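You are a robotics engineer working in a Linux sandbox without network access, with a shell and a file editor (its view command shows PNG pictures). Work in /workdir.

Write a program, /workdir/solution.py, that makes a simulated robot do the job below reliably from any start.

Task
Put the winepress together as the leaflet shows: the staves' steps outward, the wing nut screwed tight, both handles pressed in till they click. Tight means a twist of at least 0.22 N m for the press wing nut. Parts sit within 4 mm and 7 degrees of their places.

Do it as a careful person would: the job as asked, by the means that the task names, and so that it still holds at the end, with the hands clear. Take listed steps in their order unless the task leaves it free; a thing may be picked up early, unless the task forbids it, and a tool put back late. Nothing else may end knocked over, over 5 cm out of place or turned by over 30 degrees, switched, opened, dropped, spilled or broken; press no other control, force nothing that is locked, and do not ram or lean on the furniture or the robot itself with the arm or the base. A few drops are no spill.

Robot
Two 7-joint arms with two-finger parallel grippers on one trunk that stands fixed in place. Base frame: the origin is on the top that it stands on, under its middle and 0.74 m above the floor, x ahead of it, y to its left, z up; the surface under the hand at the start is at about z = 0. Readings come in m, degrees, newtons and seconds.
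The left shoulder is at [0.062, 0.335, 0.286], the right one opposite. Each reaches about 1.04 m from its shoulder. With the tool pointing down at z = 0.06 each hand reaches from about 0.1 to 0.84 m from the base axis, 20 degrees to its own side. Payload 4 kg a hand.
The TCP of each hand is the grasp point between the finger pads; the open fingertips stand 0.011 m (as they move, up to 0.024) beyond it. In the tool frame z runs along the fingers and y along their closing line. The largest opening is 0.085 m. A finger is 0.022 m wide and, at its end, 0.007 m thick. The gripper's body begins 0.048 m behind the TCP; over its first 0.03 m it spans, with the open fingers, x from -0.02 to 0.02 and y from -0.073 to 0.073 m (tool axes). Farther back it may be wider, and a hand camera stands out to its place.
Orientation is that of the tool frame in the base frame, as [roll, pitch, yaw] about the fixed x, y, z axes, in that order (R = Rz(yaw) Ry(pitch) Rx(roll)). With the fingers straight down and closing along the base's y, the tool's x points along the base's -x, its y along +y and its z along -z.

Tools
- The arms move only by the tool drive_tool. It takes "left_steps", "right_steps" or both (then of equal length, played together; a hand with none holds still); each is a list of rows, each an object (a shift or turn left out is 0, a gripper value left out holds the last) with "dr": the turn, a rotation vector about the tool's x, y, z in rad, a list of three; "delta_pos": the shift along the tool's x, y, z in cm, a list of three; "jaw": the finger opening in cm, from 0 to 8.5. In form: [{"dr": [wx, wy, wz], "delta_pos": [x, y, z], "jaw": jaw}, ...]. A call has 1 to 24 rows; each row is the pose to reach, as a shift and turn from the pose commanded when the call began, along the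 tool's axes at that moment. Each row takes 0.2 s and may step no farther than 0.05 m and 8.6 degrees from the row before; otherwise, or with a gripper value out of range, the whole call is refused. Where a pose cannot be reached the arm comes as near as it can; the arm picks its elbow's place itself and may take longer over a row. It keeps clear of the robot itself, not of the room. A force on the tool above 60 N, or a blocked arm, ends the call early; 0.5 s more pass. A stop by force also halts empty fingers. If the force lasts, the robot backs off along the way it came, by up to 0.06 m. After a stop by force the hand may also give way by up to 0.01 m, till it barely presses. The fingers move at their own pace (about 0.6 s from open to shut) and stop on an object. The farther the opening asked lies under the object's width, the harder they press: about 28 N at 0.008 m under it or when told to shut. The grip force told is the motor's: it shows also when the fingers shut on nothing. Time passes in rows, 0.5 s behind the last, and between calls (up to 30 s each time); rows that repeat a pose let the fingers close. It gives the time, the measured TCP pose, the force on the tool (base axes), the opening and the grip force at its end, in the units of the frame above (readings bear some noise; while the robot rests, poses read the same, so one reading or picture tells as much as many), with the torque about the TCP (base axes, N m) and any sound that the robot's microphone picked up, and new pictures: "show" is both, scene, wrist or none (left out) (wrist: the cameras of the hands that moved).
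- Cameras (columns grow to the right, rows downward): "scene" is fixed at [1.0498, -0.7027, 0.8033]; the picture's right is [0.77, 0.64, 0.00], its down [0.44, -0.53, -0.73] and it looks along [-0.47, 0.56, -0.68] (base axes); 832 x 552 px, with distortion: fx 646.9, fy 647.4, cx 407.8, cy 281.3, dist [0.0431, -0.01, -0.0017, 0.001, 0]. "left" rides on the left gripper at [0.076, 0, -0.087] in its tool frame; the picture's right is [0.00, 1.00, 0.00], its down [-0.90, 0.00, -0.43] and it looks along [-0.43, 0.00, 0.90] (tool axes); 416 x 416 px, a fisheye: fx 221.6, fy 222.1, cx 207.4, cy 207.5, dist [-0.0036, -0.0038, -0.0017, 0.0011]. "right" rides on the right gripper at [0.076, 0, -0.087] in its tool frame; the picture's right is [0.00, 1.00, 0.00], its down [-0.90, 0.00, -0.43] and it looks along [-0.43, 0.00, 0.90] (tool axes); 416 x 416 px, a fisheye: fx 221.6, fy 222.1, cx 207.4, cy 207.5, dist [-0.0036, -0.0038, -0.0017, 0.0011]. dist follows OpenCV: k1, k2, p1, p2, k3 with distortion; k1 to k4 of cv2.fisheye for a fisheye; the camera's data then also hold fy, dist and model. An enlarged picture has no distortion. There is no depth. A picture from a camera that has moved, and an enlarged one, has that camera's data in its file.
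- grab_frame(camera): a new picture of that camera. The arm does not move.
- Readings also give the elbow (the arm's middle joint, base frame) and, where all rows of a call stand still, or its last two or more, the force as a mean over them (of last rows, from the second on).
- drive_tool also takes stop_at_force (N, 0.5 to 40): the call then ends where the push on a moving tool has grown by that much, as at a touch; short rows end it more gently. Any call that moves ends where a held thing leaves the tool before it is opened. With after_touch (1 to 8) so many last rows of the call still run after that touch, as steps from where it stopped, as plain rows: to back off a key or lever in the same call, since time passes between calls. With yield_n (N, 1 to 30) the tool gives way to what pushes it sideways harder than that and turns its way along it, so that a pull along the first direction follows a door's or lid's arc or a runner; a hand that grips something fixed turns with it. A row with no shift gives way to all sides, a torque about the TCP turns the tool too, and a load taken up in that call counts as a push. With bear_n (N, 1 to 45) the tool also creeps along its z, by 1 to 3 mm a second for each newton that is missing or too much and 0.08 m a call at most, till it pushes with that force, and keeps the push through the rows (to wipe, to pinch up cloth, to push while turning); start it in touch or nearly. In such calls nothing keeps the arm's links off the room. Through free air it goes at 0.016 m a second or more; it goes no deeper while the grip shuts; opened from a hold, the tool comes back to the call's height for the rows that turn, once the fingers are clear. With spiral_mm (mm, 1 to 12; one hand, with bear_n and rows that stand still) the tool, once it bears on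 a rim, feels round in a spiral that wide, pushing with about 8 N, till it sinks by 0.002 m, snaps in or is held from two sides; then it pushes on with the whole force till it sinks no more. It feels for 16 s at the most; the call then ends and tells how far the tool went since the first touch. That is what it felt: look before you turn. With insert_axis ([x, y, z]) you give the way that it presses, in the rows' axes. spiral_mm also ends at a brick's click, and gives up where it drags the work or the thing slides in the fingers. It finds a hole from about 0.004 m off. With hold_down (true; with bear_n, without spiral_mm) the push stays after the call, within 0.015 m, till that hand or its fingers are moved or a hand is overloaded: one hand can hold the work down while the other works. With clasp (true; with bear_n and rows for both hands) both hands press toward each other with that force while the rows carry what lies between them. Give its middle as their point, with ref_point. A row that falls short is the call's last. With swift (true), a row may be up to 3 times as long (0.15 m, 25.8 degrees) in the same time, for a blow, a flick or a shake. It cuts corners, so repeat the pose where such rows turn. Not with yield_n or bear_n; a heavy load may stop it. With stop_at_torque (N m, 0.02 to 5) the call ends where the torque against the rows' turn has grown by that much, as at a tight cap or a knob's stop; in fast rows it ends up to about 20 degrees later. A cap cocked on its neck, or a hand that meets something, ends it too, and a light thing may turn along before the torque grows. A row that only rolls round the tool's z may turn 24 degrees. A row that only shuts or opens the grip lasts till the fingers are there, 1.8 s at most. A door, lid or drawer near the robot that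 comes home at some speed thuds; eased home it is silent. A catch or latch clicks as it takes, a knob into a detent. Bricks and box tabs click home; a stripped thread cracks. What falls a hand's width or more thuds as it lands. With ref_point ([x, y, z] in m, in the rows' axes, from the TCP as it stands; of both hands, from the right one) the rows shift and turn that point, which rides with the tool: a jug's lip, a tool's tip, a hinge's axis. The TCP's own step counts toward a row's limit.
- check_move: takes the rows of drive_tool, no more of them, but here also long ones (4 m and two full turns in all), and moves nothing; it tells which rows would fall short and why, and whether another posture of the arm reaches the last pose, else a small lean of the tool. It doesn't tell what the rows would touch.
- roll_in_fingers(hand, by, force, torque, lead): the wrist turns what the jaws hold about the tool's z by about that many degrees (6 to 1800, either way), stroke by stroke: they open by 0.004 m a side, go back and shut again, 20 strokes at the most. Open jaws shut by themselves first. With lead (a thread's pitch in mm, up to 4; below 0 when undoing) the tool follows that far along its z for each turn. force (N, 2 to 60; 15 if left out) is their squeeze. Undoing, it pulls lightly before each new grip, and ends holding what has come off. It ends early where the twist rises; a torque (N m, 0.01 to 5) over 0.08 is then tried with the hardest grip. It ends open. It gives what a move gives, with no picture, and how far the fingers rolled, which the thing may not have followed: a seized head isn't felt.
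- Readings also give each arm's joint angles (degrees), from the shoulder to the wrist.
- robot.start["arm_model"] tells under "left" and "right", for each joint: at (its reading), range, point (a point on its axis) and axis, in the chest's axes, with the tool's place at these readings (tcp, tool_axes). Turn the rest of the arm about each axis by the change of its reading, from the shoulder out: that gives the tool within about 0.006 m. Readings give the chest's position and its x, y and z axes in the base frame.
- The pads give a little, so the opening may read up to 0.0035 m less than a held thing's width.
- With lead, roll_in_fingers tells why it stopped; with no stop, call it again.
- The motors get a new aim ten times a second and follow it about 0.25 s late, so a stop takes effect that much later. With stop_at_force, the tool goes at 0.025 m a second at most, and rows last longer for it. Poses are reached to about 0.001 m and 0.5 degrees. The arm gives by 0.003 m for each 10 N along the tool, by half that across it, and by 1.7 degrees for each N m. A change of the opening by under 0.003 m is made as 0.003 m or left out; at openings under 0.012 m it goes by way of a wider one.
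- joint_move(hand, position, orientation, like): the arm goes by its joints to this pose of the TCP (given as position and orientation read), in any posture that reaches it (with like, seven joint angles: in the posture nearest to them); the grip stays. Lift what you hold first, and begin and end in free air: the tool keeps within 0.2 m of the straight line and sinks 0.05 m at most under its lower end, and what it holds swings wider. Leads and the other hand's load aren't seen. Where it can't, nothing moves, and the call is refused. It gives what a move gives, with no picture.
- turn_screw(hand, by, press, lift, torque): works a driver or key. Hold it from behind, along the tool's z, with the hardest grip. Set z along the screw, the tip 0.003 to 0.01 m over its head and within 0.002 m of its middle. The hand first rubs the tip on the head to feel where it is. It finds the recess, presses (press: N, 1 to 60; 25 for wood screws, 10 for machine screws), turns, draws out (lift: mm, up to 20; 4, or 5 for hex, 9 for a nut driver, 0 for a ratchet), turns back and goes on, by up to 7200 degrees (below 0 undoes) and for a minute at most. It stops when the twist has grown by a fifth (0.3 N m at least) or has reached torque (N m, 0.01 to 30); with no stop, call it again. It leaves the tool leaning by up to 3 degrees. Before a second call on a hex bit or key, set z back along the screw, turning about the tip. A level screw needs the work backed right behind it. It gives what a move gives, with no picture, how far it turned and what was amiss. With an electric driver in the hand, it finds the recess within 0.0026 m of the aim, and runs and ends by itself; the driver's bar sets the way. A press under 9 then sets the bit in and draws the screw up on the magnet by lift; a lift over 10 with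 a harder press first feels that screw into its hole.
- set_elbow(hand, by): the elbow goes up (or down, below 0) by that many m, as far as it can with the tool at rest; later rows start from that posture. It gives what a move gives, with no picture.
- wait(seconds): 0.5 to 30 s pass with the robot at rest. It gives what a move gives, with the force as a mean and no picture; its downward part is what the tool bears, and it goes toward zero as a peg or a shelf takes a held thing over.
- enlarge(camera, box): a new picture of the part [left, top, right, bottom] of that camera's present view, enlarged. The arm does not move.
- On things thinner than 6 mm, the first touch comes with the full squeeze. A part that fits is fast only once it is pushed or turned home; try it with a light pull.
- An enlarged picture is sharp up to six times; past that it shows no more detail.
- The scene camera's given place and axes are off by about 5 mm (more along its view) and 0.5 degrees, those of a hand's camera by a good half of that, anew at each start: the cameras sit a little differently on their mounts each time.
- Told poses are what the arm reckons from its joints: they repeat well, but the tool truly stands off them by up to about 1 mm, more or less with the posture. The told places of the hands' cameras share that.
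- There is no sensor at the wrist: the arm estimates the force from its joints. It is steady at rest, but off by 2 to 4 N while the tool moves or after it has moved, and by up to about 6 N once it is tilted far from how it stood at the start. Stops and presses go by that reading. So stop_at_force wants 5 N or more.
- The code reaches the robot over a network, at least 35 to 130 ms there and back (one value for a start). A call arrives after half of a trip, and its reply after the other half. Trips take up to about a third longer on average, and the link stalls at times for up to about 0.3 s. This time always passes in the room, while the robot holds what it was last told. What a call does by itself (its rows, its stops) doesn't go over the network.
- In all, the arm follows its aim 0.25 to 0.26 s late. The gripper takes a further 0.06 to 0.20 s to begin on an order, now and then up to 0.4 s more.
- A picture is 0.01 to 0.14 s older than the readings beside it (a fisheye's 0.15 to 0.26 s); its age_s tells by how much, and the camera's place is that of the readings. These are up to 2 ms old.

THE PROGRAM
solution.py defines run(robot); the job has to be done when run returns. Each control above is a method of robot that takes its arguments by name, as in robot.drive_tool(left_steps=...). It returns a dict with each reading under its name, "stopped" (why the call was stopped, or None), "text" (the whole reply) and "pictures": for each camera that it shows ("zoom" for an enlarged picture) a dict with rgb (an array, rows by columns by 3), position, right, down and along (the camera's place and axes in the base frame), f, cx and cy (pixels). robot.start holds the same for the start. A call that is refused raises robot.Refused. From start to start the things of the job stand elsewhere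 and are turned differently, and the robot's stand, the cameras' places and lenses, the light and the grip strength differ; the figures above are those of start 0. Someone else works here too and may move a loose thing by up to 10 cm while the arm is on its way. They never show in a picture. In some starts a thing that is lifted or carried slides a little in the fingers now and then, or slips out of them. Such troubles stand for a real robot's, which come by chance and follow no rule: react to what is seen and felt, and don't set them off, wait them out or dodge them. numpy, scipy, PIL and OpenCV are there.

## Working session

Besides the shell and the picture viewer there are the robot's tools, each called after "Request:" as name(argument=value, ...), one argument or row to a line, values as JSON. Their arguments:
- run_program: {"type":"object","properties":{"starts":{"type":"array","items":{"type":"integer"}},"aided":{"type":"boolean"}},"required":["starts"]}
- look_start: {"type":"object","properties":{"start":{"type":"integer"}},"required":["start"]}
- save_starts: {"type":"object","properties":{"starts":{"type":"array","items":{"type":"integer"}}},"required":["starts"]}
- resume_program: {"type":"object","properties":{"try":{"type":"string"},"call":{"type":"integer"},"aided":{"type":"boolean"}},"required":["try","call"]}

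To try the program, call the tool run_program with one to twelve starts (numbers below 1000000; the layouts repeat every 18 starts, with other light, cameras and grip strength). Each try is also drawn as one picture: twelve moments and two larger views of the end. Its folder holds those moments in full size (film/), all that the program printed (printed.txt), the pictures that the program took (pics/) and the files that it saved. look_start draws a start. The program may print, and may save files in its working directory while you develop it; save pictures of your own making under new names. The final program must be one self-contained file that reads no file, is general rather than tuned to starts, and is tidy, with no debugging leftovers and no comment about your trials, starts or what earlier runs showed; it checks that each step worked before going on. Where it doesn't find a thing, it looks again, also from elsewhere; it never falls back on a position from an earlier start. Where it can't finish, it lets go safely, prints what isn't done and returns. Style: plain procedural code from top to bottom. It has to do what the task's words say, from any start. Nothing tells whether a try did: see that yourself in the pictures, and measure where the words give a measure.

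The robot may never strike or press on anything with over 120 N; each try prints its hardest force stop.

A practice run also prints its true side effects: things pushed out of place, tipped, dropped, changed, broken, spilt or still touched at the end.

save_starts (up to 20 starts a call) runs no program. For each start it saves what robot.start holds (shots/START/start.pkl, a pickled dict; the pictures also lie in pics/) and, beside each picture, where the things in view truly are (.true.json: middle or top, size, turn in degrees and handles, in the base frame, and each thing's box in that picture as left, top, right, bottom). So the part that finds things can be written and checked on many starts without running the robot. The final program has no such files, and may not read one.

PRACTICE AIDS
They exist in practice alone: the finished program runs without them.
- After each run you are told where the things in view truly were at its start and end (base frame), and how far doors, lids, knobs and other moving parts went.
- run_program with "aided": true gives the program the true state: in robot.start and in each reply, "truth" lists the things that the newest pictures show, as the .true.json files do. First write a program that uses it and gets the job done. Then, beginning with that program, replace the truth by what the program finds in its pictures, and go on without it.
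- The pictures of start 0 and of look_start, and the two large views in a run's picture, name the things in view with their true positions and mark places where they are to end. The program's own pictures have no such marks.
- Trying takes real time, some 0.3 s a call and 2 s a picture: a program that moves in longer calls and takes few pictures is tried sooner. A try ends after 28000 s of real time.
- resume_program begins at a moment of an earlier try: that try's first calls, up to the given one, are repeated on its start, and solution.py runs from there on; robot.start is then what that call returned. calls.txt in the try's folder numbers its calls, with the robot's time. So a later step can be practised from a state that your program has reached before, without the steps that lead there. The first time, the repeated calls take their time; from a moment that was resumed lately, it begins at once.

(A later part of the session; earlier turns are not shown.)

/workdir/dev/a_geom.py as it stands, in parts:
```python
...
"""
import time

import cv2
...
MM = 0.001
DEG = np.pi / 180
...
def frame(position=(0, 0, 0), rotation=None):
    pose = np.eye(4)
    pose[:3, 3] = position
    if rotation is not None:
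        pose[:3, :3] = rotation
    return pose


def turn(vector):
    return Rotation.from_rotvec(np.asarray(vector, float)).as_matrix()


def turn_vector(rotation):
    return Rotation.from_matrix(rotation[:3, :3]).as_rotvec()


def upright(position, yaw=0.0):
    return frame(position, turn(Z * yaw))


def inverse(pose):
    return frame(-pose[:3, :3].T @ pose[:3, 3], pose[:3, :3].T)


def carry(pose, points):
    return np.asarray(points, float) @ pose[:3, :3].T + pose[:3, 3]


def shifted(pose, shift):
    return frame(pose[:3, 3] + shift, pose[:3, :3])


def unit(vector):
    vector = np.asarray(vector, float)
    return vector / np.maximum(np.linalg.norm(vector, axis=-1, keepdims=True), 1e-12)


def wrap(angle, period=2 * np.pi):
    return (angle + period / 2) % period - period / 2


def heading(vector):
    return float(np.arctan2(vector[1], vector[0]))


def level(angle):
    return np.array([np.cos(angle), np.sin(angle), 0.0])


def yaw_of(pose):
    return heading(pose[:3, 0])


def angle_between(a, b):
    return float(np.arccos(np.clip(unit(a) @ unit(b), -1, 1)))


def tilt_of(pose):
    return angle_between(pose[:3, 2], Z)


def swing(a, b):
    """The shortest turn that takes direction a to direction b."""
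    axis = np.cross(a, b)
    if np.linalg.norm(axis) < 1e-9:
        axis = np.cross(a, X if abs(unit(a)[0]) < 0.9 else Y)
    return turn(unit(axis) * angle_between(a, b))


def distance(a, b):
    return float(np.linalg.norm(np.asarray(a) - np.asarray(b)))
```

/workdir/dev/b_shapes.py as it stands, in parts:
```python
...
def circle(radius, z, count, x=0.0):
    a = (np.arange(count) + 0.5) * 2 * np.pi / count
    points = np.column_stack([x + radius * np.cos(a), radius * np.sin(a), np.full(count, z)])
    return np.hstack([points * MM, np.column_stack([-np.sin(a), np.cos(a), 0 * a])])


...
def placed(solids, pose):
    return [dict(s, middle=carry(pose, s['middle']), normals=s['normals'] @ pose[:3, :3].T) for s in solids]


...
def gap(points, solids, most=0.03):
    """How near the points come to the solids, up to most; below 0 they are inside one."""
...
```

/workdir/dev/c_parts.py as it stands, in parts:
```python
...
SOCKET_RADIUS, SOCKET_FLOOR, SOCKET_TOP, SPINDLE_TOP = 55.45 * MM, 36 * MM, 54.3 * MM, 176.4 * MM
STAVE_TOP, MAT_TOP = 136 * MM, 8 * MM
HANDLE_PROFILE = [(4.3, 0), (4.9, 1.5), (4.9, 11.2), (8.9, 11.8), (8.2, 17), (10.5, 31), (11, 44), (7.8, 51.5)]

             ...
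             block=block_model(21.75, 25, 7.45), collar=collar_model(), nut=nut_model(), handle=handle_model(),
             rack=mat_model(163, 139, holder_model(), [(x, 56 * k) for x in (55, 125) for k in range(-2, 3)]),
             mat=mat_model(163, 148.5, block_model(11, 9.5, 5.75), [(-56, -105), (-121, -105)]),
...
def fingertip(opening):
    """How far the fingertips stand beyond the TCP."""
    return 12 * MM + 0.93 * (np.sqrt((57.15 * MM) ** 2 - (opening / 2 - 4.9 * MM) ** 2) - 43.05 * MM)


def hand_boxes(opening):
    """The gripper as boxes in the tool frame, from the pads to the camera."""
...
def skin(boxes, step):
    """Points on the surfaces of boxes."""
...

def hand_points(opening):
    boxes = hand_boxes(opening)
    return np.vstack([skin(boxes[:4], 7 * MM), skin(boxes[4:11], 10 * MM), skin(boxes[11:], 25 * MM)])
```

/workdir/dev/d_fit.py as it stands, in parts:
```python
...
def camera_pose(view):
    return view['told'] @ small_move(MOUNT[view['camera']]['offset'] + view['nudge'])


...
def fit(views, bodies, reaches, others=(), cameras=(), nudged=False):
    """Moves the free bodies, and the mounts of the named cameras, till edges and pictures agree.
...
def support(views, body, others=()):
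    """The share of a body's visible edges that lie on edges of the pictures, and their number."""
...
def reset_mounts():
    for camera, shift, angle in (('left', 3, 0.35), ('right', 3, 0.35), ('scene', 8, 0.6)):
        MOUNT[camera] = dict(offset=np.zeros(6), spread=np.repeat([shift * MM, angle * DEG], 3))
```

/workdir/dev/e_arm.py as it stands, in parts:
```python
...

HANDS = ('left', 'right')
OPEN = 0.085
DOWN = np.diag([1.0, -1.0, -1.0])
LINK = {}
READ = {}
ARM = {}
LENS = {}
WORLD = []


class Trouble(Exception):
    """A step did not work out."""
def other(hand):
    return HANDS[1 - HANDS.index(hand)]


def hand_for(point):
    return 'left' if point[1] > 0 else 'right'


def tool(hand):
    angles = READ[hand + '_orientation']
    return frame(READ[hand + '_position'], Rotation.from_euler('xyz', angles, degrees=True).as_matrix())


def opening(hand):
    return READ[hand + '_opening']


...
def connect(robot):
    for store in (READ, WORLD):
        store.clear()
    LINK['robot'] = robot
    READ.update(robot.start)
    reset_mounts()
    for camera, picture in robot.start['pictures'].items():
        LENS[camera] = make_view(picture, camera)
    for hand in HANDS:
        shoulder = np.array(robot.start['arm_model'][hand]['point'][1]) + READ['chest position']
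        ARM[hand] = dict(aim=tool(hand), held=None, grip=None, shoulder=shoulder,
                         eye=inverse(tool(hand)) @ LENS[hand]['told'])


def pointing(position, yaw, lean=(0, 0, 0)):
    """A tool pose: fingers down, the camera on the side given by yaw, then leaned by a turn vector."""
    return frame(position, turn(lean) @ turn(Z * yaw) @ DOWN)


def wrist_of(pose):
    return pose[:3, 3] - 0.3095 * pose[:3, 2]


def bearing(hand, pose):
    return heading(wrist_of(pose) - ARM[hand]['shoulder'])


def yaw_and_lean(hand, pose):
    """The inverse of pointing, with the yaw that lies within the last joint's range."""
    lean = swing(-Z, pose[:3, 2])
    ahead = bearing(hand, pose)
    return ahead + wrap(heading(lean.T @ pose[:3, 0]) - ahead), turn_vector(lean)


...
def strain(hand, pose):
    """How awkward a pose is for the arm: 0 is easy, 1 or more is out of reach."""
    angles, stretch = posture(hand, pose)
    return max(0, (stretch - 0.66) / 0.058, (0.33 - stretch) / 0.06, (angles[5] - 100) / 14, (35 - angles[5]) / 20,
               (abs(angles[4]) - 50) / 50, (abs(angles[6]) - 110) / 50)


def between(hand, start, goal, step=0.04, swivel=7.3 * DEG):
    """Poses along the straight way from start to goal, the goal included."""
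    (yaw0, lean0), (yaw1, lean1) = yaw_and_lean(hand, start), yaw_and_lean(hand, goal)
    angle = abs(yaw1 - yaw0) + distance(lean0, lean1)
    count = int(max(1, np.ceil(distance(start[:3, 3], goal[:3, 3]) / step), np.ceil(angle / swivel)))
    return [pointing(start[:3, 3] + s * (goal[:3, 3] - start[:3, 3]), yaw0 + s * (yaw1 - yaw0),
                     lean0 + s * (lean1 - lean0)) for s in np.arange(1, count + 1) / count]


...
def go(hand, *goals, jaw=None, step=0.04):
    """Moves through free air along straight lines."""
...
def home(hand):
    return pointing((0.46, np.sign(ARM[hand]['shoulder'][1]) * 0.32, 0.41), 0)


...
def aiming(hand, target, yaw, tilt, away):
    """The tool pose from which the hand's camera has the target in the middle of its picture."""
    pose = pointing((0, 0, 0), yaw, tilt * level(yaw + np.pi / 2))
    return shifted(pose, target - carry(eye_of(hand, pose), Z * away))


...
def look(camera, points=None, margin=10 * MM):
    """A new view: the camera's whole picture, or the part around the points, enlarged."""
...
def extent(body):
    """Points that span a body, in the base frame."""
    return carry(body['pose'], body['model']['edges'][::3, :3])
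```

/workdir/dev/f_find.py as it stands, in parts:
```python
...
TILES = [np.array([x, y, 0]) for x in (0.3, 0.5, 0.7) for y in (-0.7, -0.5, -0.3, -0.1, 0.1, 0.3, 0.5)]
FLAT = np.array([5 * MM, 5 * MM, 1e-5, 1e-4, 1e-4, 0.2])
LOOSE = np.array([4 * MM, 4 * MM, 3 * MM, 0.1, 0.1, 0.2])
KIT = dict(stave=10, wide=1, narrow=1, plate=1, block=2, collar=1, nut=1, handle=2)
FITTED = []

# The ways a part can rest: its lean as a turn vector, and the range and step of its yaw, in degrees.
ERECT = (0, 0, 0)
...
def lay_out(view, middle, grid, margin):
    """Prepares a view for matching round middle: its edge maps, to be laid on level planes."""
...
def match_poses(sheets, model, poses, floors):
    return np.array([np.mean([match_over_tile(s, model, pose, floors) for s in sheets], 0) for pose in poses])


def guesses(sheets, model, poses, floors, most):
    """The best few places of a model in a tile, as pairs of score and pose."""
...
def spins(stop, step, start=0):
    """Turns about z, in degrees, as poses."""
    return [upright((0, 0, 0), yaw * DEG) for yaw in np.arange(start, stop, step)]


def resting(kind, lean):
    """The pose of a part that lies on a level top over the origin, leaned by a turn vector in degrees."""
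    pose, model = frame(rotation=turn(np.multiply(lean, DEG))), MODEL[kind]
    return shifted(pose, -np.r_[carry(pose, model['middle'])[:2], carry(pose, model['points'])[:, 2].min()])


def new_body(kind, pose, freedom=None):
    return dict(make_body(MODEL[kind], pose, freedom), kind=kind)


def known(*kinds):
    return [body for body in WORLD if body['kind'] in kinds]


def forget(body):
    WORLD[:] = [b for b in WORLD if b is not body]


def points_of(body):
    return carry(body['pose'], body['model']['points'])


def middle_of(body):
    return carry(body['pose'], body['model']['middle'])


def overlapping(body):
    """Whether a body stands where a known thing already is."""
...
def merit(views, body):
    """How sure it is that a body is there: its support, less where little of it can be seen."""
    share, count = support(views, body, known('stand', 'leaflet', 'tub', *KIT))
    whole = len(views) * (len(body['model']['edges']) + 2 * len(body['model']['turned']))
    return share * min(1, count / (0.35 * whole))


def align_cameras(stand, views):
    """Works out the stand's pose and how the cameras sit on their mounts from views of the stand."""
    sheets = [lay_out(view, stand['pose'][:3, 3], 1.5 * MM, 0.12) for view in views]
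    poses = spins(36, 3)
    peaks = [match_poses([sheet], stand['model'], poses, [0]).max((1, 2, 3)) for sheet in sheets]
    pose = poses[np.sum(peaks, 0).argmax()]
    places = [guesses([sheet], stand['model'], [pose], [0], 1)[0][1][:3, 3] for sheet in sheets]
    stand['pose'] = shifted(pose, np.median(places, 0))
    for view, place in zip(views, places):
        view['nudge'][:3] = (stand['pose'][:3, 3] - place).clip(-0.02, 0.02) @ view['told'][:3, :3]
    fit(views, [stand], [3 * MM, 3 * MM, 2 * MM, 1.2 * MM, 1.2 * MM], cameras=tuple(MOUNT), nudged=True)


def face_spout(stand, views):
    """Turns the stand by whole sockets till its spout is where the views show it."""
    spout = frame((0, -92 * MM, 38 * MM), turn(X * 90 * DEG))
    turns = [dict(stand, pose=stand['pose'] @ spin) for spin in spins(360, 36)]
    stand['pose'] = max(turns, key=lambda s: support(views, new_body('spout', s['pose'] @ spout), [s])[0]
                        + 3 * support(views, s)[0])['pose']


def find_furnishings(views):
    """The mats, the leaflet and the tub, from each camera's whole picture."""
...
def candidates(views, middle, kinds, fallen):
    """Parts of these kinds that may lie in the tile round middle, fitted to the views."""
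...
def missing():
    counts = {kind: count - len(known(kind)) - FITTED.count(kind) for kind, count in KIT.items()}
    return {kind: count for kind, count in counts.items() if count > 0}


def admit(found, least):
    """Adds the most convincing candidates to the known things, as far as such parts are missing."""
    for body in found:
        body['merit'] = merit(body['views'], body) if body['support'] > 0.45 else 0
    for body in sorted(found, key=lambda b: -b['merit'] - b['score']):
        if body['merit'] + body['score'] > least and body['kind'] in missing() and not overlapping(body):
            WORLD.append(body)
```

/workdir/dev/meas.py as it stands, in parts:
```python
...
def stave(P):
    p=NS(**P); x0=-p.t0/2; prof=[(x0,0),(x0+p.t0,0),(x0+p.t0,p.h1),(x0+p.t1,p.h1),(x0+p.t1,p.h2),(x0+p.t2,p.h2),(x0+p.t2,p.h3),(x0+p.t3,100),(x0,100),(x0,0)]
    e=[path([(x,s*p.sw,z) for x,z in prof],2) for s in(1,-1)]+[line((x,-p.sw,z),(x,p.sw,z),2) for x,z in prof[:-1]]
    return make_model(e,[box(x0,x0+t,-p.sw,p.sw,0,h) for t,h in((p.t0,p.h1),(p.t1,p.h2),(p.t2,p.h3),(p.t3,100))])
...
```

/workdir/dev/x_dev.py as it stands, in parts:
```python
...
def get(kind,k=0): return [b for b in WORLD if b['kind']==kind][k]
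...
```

```bash
cd /workdir; python3 - <<'E'
s=open('dev/f_find.py').read()
old=s[s.index('def align_cameras'):s.index('def face_spout')]
new='''def match_stand(stand, views):
    """Sets the stand where the views show it; gives the place that each view by itself would choose."""
    sheets = [lay_out(view, stand['pose'][:3, 3], 1.5 * MM, 0.2) for view in views]
    poses = spins(36, 3)
    peaks = [match_poses([sheet], stand['model'], poses, [0]).max((1, 2, 3)) for sheet in sheets]
    pose = poses[np.sum(peaks, 0).argmax()]
    places = [guesses([sheet], stand['model'], [pose], [0], 1)[0][1][:3, 3] for sheet in sheets]
    stand['pose'] = shifted(pose, np.median(places, 0))
    return places


'''
s=s.replace(old,new)
s=s.replace("""FITTED = []
""","""FITTED = []
MISTAKEN = []
""")
s=s.replace("FITTED.count(kind)","len(fitted(kind))")
s=s.replace('''def forget(body):''','''def fitted(kind):
    """The poses, in the stand's frame, of the parts of this kind that are in place."""
    return [pose for name, pose in FITTED if name == kind]


def the_stand():
    return known('stand')[0]


def forget(body):''')
s=s.replace('''def points_of(body):''','''def all_but(*bodies):
    return [b for b in WORLD if not any(b is body for body in bodies)]


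def points_of(body):''')
old=s[s.index('def admit'):]
new='''def admit(found, least):
    """Adds the most convincing candidates to the known things, as far as such parts are missing."""
    for body in found:
        doubts = sum(kind == body['kind'] and distance(place, middle_of(body)) < 0.02 for kind, place in MISTAKEN)
        body['merit'] = merit(body['views'], body) + body['score'] - 0.25 * doubts if body['support'] > 0.45 else 0
    for body in sorted(found, key=lambda b: -b['merit']):
        if body['merit'] > least and body['kind'] in missing() and not overlapping(body):
            WORLD.append(body)


def spot_stand(stand, views):
    """Sets the stand roughly where whole pictures show it."""
    found = []
    for middle in TILES:
        if abs(middle[1]) < 0.35:
            sheets = [lay_out(view, middle, 4 * MM, 0.24) for view in views]
            found += guesses(sheets, stand['model'], spins(36, 12), [0], 1)
    stand['pose'] = max(found, key=lambda guess: guess[0])[1]


def calibrate():
    """Finds the stand, and from views all round it, how the cameras sit on their mounts."""
    stand = new_body('stand', frame(), FLAT)
    for _ in range(3):
        reset_mounts()
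        spot_stand(stand, [look(camera) for camera in CAMERAS])
        views = [look(camera, extent(stand), 20 * MM) for camera in CAMERAS]
        middle = stand['pose'][:3, 3] + 0.07 * Z
        for hand in HANDS:
            for yaw, tilt in ((-80, 0), (0, -15), (0, 15), (80, 0)):
                yaw = bearing(hand, pointing(middle, 0)) + yaw * DEG
                go(hand, eased(hand, aiming(hand, middle, yaw, tilt * DEG, 0.3)))
                views.append(look(hand, extent(stand)))
            go(hand, home(hand))
        for view, place in zip(views, match_stand(stand, views)):
            view['nudge'][:3] = (stand['pose'][:3, 3] - place).clip(-0.02, 0.02) @ view['told'][:3, :3]
        fit(views, [stand], [3 * MM, 3 * MM, 2 * MM, 1.2 * MM, 1.2 * MM], cameras=CAMERAS, nudged=True)
        if min(support([view], stand)[0] for view in views) > 0.5:
            face_spout(stand, views)
            WORLD.append(stand)
            return
    raise Trouble('the stand was not found')


def find_press():
    """With the hands at home, finds the stand and what is built on it again."""
    stand = the_stand()
    for attempt in range(3):
        trial = dict(stand, freedom=FLAT)
        if attempt:
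            spot_stand(trial, [look(camera) for camera in CAMERAS])
        views = [look(camera, extent(trial), 20 * MM) for camera in CAMERAS]
        if attempt:
            match_stand(trial, views)
        fit(views, [trial], [3 * MM, 2 * MM, 1.2 * MM], all_but(stand), nudged=True)
        if attempt:
            face_spout(trial, views)
        if trial['support'] > 0.55:
            return move_press(trial['pose'])
    raise Trouble('the stand is not to be seen')


def move_press(pose):
    """Notes a new pose of the stand; a part that rides on it goes along."""
    stand = the_stand()
    change = pose @ inverse(stand['pose'])
    for body in WORLD:
        if body is stand or body.get('riding'):
            body['pose'] = change @ body['pose']


def tile_views(middle):
    corners = [middle + (i * half, j * half, z) for half, z in ((0.14, 0), (0.1, 0.11))
               for i in (1, -1) for j in (1, -1)]
    return [look(camera, corners, 0) for camera in (hand_for(middle), 'scene')]


def survey():
    """Finds the furnishings and the parts on the mats; each holder of the rack is taken to hold a stave."""
    find_furnishings({camera: look(camera) for camera in CAMERAS})
    for rack in known('rack'):
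        WORLD.extend(new_body('stave', rack['pose'] @ frame((x * MM, y * MM, MAT_TOP))) for x, y in HOLDERS)
    found = []
    for mat in known('rack', 'mat'):
        for middle in carry(mat['pose'], [(x, y, 0) for x in (-0.115, 0.085) for y in (-0.1, 0.1)]):
            found += candidates(tile_views(middle), middle, missing(), False)
    admit(found, 0.7)


def search(kind, near):
    """Looks all over the table, from near outward, for a part: first from home, then from above each tile."""
    tiles = sorted([near * (1, 1, 0)] + TILES, key=lambda middle: distance(middle[:2], near[:2]))
    for close in (False, True):
        found = []
        for middle in tiles:
            if close:
                hand = hand_for(middle)
                yaw = bearing(hand, pointing(middle, 0))
                cross(hand, eased(hand, aiming(hand, middle, yaw, -20 * DEG, 0.42)))
            found += candidates(tile_views(middle), middle, {kind: 1}, True)
            admit(found, 1.05)
            if known(kind):
                return
        admit(found, 0.75)
        if known(kind):
            return
    raise Trouble(f'the {NAME[kind]} was not found')


def headroom(points, margin):
    """How far the lowest of the points is above the table, or above a mat that is widened by margin."""
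    floor = np.zeros(len(points))
    for mat in known('mat', 'rack'):
        size = mat['model']['solids'][0]['reach'][:2] + margin
        floor[(np.abs(carry(inverse(mat['pose']), points)[:, :2]) < size).all(1)] = MAT_TOP
    return (points[:, 2] - floor).min()


def refit(views, body, poses, freedom, reaches=(5 * MM, 3 * MM, 2 * MM, 1.2 * MM)):
    """A copy of the body at the best fit to the views that comes of any of these first guesses."""
    trials = [dict(body, pose=pose, freedom=freedom) for pose in poses]
    for trial in trials:
        fit(views, [trial], reaches, all_but(body))
    return max(trials, key=lambda trial: trial['support'])


def grounded(view, body):
    """One view tells little of a part's distance, so it is fitted again, resting on what is under it."""
    pose, trials = body['pose'], []
    variants = [(pose, LOOSE * (1, 1, 0.05, 1, 1, 1), 0.0)]
    if tilt_of(pose) < 12 * DEG:
        variants.append((upright(pose[:3, 3], yaw_of(pose)), FLAT, 0.06))
    sight = middle_of(body) - camera_pose(view)[:3, 3]
    for pose, freedom, bonus in variants:
        over = headroom(carry(pose, body['model']['points']), -2 * MM)
        pose = shifted(pose, -over * sight / sight[2]) if abs(over) < 10 * MM else pose
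        trial = refit([view], body, [pose], freedom, (3 * MM, 2 * MM, 1.2 * MM))
        trials.append((trial['support'] + bonus, trial))
    return max(trials, key=lambda pair: pair[0])[1]


def sight(hand, body):
    """Mends a loose part's pose from a close look with the hand's camera."""
    kind, middle = body['kind'], middle_of(body)
    view = look(hand, extent(body), 20 * MM)
    forget(body)
    poses = [body['pose'] @ spin for spin in spins(360, 180 if kind == 'stave' else 360)]
    found = [grounded(view, refit([view], body, poses, LOOSE))]
    if merit([view], found[0]) < 0.75:
        found += [grounded(view, trial) for trial in candidates([view], middle * (1, 1, 0), {kind: 1}, True)]
    best = max(found, key=lambda trial: merit([view], trial))
    if merit([view], best) < 0.55:
        MISTAKEN.append((kind, middle))
        raise Trouble(f'the {NAME[kind]} is not where it was seen')
    body['pose'] = best['pose']
    WORLD.append(body)
'''
s=s.replace(old,new)
open('dev/f_find.py','w').write(s)

s=open('dev/c_parts.py').read()
s=s.replace("[(x, 56 * k) for x in (55, 125) for k in range(-2, 3)])","HOLDERS)")
s=s.replace("HANDLE_PROFILE = [","""HOLDERS = [(x, 56 * k) for x in (55, 125) for k in range(-2, 3)]
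NAME = dict(stave='stave', wide='wide hoop', narrow='narrow hoop', plate='press plate', block='press block',
            collar='thrust collar', nut='wing nut', handle='handle')
HANDLE_PROFILE = [""",1)
open('dev/c_parts.py','w').write(s)

s=open('dev/e_arm.py').read()
s=s.replace("HANDS = ('left', 'right')\n","HANDS = ('left', 'right')\nCAMERAS = HANDS + ('scene',)\n")
s=s.replace("    for store in (READ, WORLD):","    for store in (READ, WORLD, FITTED, MISTAKEN):")
s=s.replace('''def between(hand''','''def eased(hand, pose):
    """The pose, with the tool leaned away from the shoulder as far as the arm needs to reach it."""
    lean = turn(DEG * level(bearing(hand, pose) - np.pi / 2))
    for _ in range(40):
        if distance(wrist_of(pose), ARM[hand]['shoulder']) > 0.72:
            pose = frame(pose[:3, 3], lean @ pose[:3, :3])
    return pose


def between(hand''')
open('dev/e_arm.py','w').write(s)
s=open('dev/f_find.py').read()
s=s.replace("FITTED = []\nMISTAKEN = []\n","")
open('dev/f_find.py','w').write(s)
s=open('dev/e_arm.py').read()
s=s.replace("WORLD = []\n","WORLD = []\nFITTED = []\nMISTAKEN = []\n")
open('dev/e_arm.py','w').write(s)
E
cat > dev/g_plan.py <<'E'


# ---------------------------------------------------------------- planning grips and ways

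# Where a part can be pinched: the point between the pads, the heading of the closing line in degrees,
# the width there, how far the fingertips reach beyond the point (mm), and a cost for poorer pinches.
PINCHES = dict(stave=[((-3.1, 0, 86), 0, 10.75, 6, 0), ((-3.1, 0, 86), 90, 24, 10, 1),
                      ((-1.65, 0, 62), 0, 13.7, 8, 2), ((-1.65, 0, 62), 90, 24, 8, 2)],
               wide=[((79, 0, 7), 90, 13.4, 5.5, 0)], narrow=[((76.5, 0, 7), 90, 13.8, 5.5, 0)],
               plate=[((0, 0, 41), 0, 30, 5, 0)], block=[((0, 0, 18), 0, 43.5, 6, 0)],
               collar=[((0, 0, 4.5), 0, 38, 3, 0)], nut=[((0, 0, 10), 90, 32, 7, 0)],
               handle=[((0, 0, 38), 90, 21.5, 9, 0), ((0, 0, 47), 90, 20, 9, 0.5), ((0, 0, 28), 90, 20, 9, 0.5)])
SYMMETRY = dict(stave=360, wide=180, narrow=180, plate=30, block=90, collar=30, nut=180, handle=30)
MOST_LEAN = 58 * DEG


def lean_of(pose):
    return angle_between(pose[:3, 2], -Z)


def erect(body):
    return tilt_of(body['pose']) < 30 * DEG


def obstacles(hand, *spared):
    """The solids that this hand has to keep clear of, apart from the table and the mats."""
    solids = placed(hand_boxes(opening(other(hand))), home(other(hand)))
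    for body in all_but(ARM[hand]['held'], *spared):
        solids += placed(body['model']['solids'][body['kind'] in ('mat', 'rack'):], body['pose'])
    return solids


def grasps(body):
    """The ways to take a part as it lies: the tool's pose, the part's width there, and a cost."""
    kind, pose = body['kind'], body['pose']
    if kind == 'handle' and not erect(body):
        side = unit(np.cross(Z, pose[:3, 2]))
        pose = frame(pose[:3, 3], np.column_stack([np.cross(side, pose[:3, 2]), side, pose[:3, 2]]))
    slants = np.arange(-24, 25, 12) if erect(body) else np.arange(-120, 121, 7.5)
    flips = spins(360, 180 if SYMMETRY[kind] > 90 or not erect(body) else 360)
    for point, closing, width, beyond, cost in PINCHES[kind]:
        fingers = skin(hand_boxes(width * MM)[:4], 0.05)
        for spin in spins(360, SYMMETRY[kind]):
            pinch = pose @ spin @ upright(np.multiply(point, MM), (closing - 90) * DEG)
            if abs(pinch[2, 1]) > (0.5 if erect(body) else 0.2):
                continue
            for slant in slants * DEG:
                depth = (beyond - 11 * abs(np.sin(slant)) * erect(body)) * MM - fingertip(width * MM)
                start = pinch @ frame(rotation=turn(Y * slant) @ DOWN) @ frame(Z * depth)
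                rise = max(0, 1.3 * MM - headroom(carry(start, fingers), 2 * MM))
                if lean_of(start) < MOST_LEAN and rise < 9 * MM:
                    for flip in flips:
                        yield shifted(start, Z * rise) @ flip, width * MM, cost + rise / (12 * MM)


def awkward(hand, pose):
    """The cost of a pose for the arm: its strain, the tool's lean and the last joint's turn."""
    load = strain(hand, pose)
    if load > 0.9 or lean_of(pose) > MOST_LEAN:
        return np.inf
    yaw = wrap(yaw_and_lean(hand, pose)[0] - bearing(hand, pose))
    return 1.5 * load ** 2 + 1.4 * lean_of(pose) ** 2 + 0.05 * yaw ** 2


def crowding(pose, width, solids):
    """The cost of the hand's nearness to things at a pose, and the opening to use there."""
    closed = gap(carry(pose, hand_points(width)), solids, 8 * MM)
    choices = []
    for spare, cost in ((12 * MM, 0), (6 * MM, 0.3)):
        room = gap(carry(pose, hand_points(width + spare)), solids, closed)
        cost += 1.5 * (1 - room / (8 * MM)) ** 2 + 5 * (room < 0.7 * MM) if room > -3 * MM else np.inf
        choices.append((cost, width + spare))
    return min(choices)


def release_pose(goal, grip):
    """Where the tool lets go: at the goal, or as much higher as the spindle keeps the palm."""
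    pose = goal @ inverse(grip)
    if distance(pose[:2, 3], the_stand()['pose'][:2, 3]) < 25 * MM:
        return shifted(pose, Z * max(0, SPINDLE_TOP - 44 * MM - pose[2, 3]))
    return pose


def ways_to(hand, grip, goals, entry):
    """The goals that a hand can serve with this grip, each with the cost for the arm."""
    for goal in goals:
        end = goal @ inverse(grip)
        if lean_of(end) < MOST_LEAN:
            yield awkward(hand, shifted(end, Z * entry)) + 0.7 * lean_of(end) ** 2, goal


def best_plan(bodies, goals, entry):
    """The easiest way to take one of the bodies to one of the goals, entering from so high above; or None."""
    options = []
    for body in bodies:
        for start, width, cost in grasps(body):
            grip = inverse(start) @ body['pose']
            for hand in HANDS:
                first = cost + awkward(hand, start) + 0.5 * (hand != hand_for(start[:3, 3]))
                if first < np.inf:
                    now = ARM[hand]['aim']
                    first += 0.1 * angle_between(now[:3, 0], start[:3, 0]) + 0.5 * distance(now[:3, 3], start[:3, 3])
                    take = dict(hand=hand, body=body, start=start, width=width, grip=grip)
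                    options += [(first + last, take, goal) for last, goal in ways_to(hand, grip, goals, entry)]
    best, least, around = None, np.inf, {}
    for cost, take, goal in sorted(options, key=lambda option: option[0])[:1500]:
        if cost >= least:
            break
        key = take['hand'], id(take['body'])
        if key not in around:
            around[key] = obstacles(take['hand'], take['body'])
        if 'jaw' not in take:
            take['crowding'], take['jaw'] = crowding(take['start'], take['width'], around[key])
        if cost + take['crowding'] < least:
            cost += take['crowding'] + crowding(release_pose(goal, take['grip']), take['width'], around[key])[0]
            if cost < least:
                best, least = dict(take, goal=goal, cost=cost), cost
    return best


def best_goal(hand, goals, entry):
    """The easiest goal for the part that a hand holds, and the opening that lets it go there; or None."""
    grip, solids = ARM[hand]['grip'], obstacles(hand)
    best, least = None, np.inf
    for cost, goal in sorted(ways_to(hand, grip, goals, entry), key=lambda way: way[0]):
        if cost < least:
            tight, jaw = crowding(release_pose(goal, grip), ARM[hand]['width'], solids)
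            if cost + tight < least:
                best, least = (goal, jaw), cost + tight
    return best


def free_spots(body):
    """The few places on the mats that have most room round them."""
    solids = [s for b in all_but(body) for s in placed(b['model']['solids'][b['kind'] in ('mat', 'rack'):], b['pose'])]
    disc = np.vstack([circle(share * body['model']['radius'] / MM, 5, 16)[:, :3] for share in (0.1, 0.4, 0.7, 1)])
    spots = [carry(mat['pose'], (x * MM, y * MM, MAT_TOP)) for mat in known('mat', 'rack')
             for x in range(-100, 101, 25) for y in range(-80, 81, 20)]
    room = [gap(spot + disc, solids, 0.05) for spot in spots]
    order = np.argsort([0.1 * distance(spot, middle_of(body)) - free for spot, free in zip(spots, room)])
    return [spots[k] for k in order if room[k] > 3 * MM][:12:3]


def layovers(body):
    """Lists of poses in which a part may be set down to take it anew, the more useful list first."""
    kind, spots = body['kind'], free_spots(body)
    standing = [shifted(spin, spot) for spot in spots for spin in spins(360, 45)]
    lying, up = [], body['pose'][:3, 2]
    if not erect(body):
        lean = swing(up, level(heading(up)) + Z * 0.1 * (kind in ('handle', 'stave')))
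        flat = resting(kind, turn_vector(lean @ body['pose'][:3, :3]) / DEG)
        for spot in spots:
            away = bearing(hand_for(spot), pointing(spot, 0)) - heading(up)
            lying += [upright(spot, away + yaw * DEG) @ flat for yaw in (150, 180, 210)]
    return [lying] if kind == 'handle' and lying else [standing, lying]


def column(hand, pose, height):
    """Poses straight above a pose, up to a height."""
    count = int(np.ceil((height - pose[2, 3]) / 0.04))
    return [eased(hand, shifted(pose, Z * (height - pose[2, 3]) * (k + 1) / count)) for k in range(count)]


def cross(hand, goal, jaw=None):
    """Rises just high enough and crosses over to above the goal; gives the poses that lead down to it."""
    arm, solids = ARM[hand], obstacles(hand)
    if distance(tool(other(hand))[:3, 3], home(other(hand))[:3, 3]) > 0.02 and goal[2, 3] != home(hand)[2, 3]:
        go_home(other(hand))
    points = hand_points(max(opening(hand), jaw or 0))
    if arm['held']:
        points = np.vstack([points, carry(arm['grip'], arm['held']['model']['points'][::2])])
    lowest = max(arm['aim'][2, 3], goal[2, 3])
    for height in np.arange(lowest, max(lowest, 0.45) + MM, 0.015):
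        up, down = [arm['aim']] + column(hand, arm['aim'], height), [goal] + column(hand, goal, height)
        swept = [carry(pose, points) for pose in [up[-1]] + between(hand, up[-1], down[-1], 0.02)]
        if all(cloud[:, 2].min() > 0.02 and gap(cloud, solids, 0.013) > 0.012 for cloud in swept):
            break
    if len(up) > 1:
        go(hand, *up[1:])
    go(hand, down[-1], jaw=jaw)
    return down[-2::-1]


def travel(hand, goal, jaw=None):
    way_down = cross(hand, goal, jaw)
    if way_down:
        go(hand, *way_down)


def go_home(hand):
    if distance(tool(hand)[:3, 3], home(hand)[:3, 3]) > 0.005:
        travel(hand, home(hand))
E
python3 - <<'E'
s=open('/workdir/dev/c_parts.py').read()
s=s.replace("def hand_points(opening):","@functools.lru_cache(64)\ndef hand_points(opening):")
open('/workdir/dev/c_parts.py','w').write(s)
s=open('/workdir/dev/a_geom.py').read()
s=s.replace("import time\n","import functools\nimport time\n")
open('/workdir/dev/a_geom.py','w').write(s)
E
```

```text
(no output)
```

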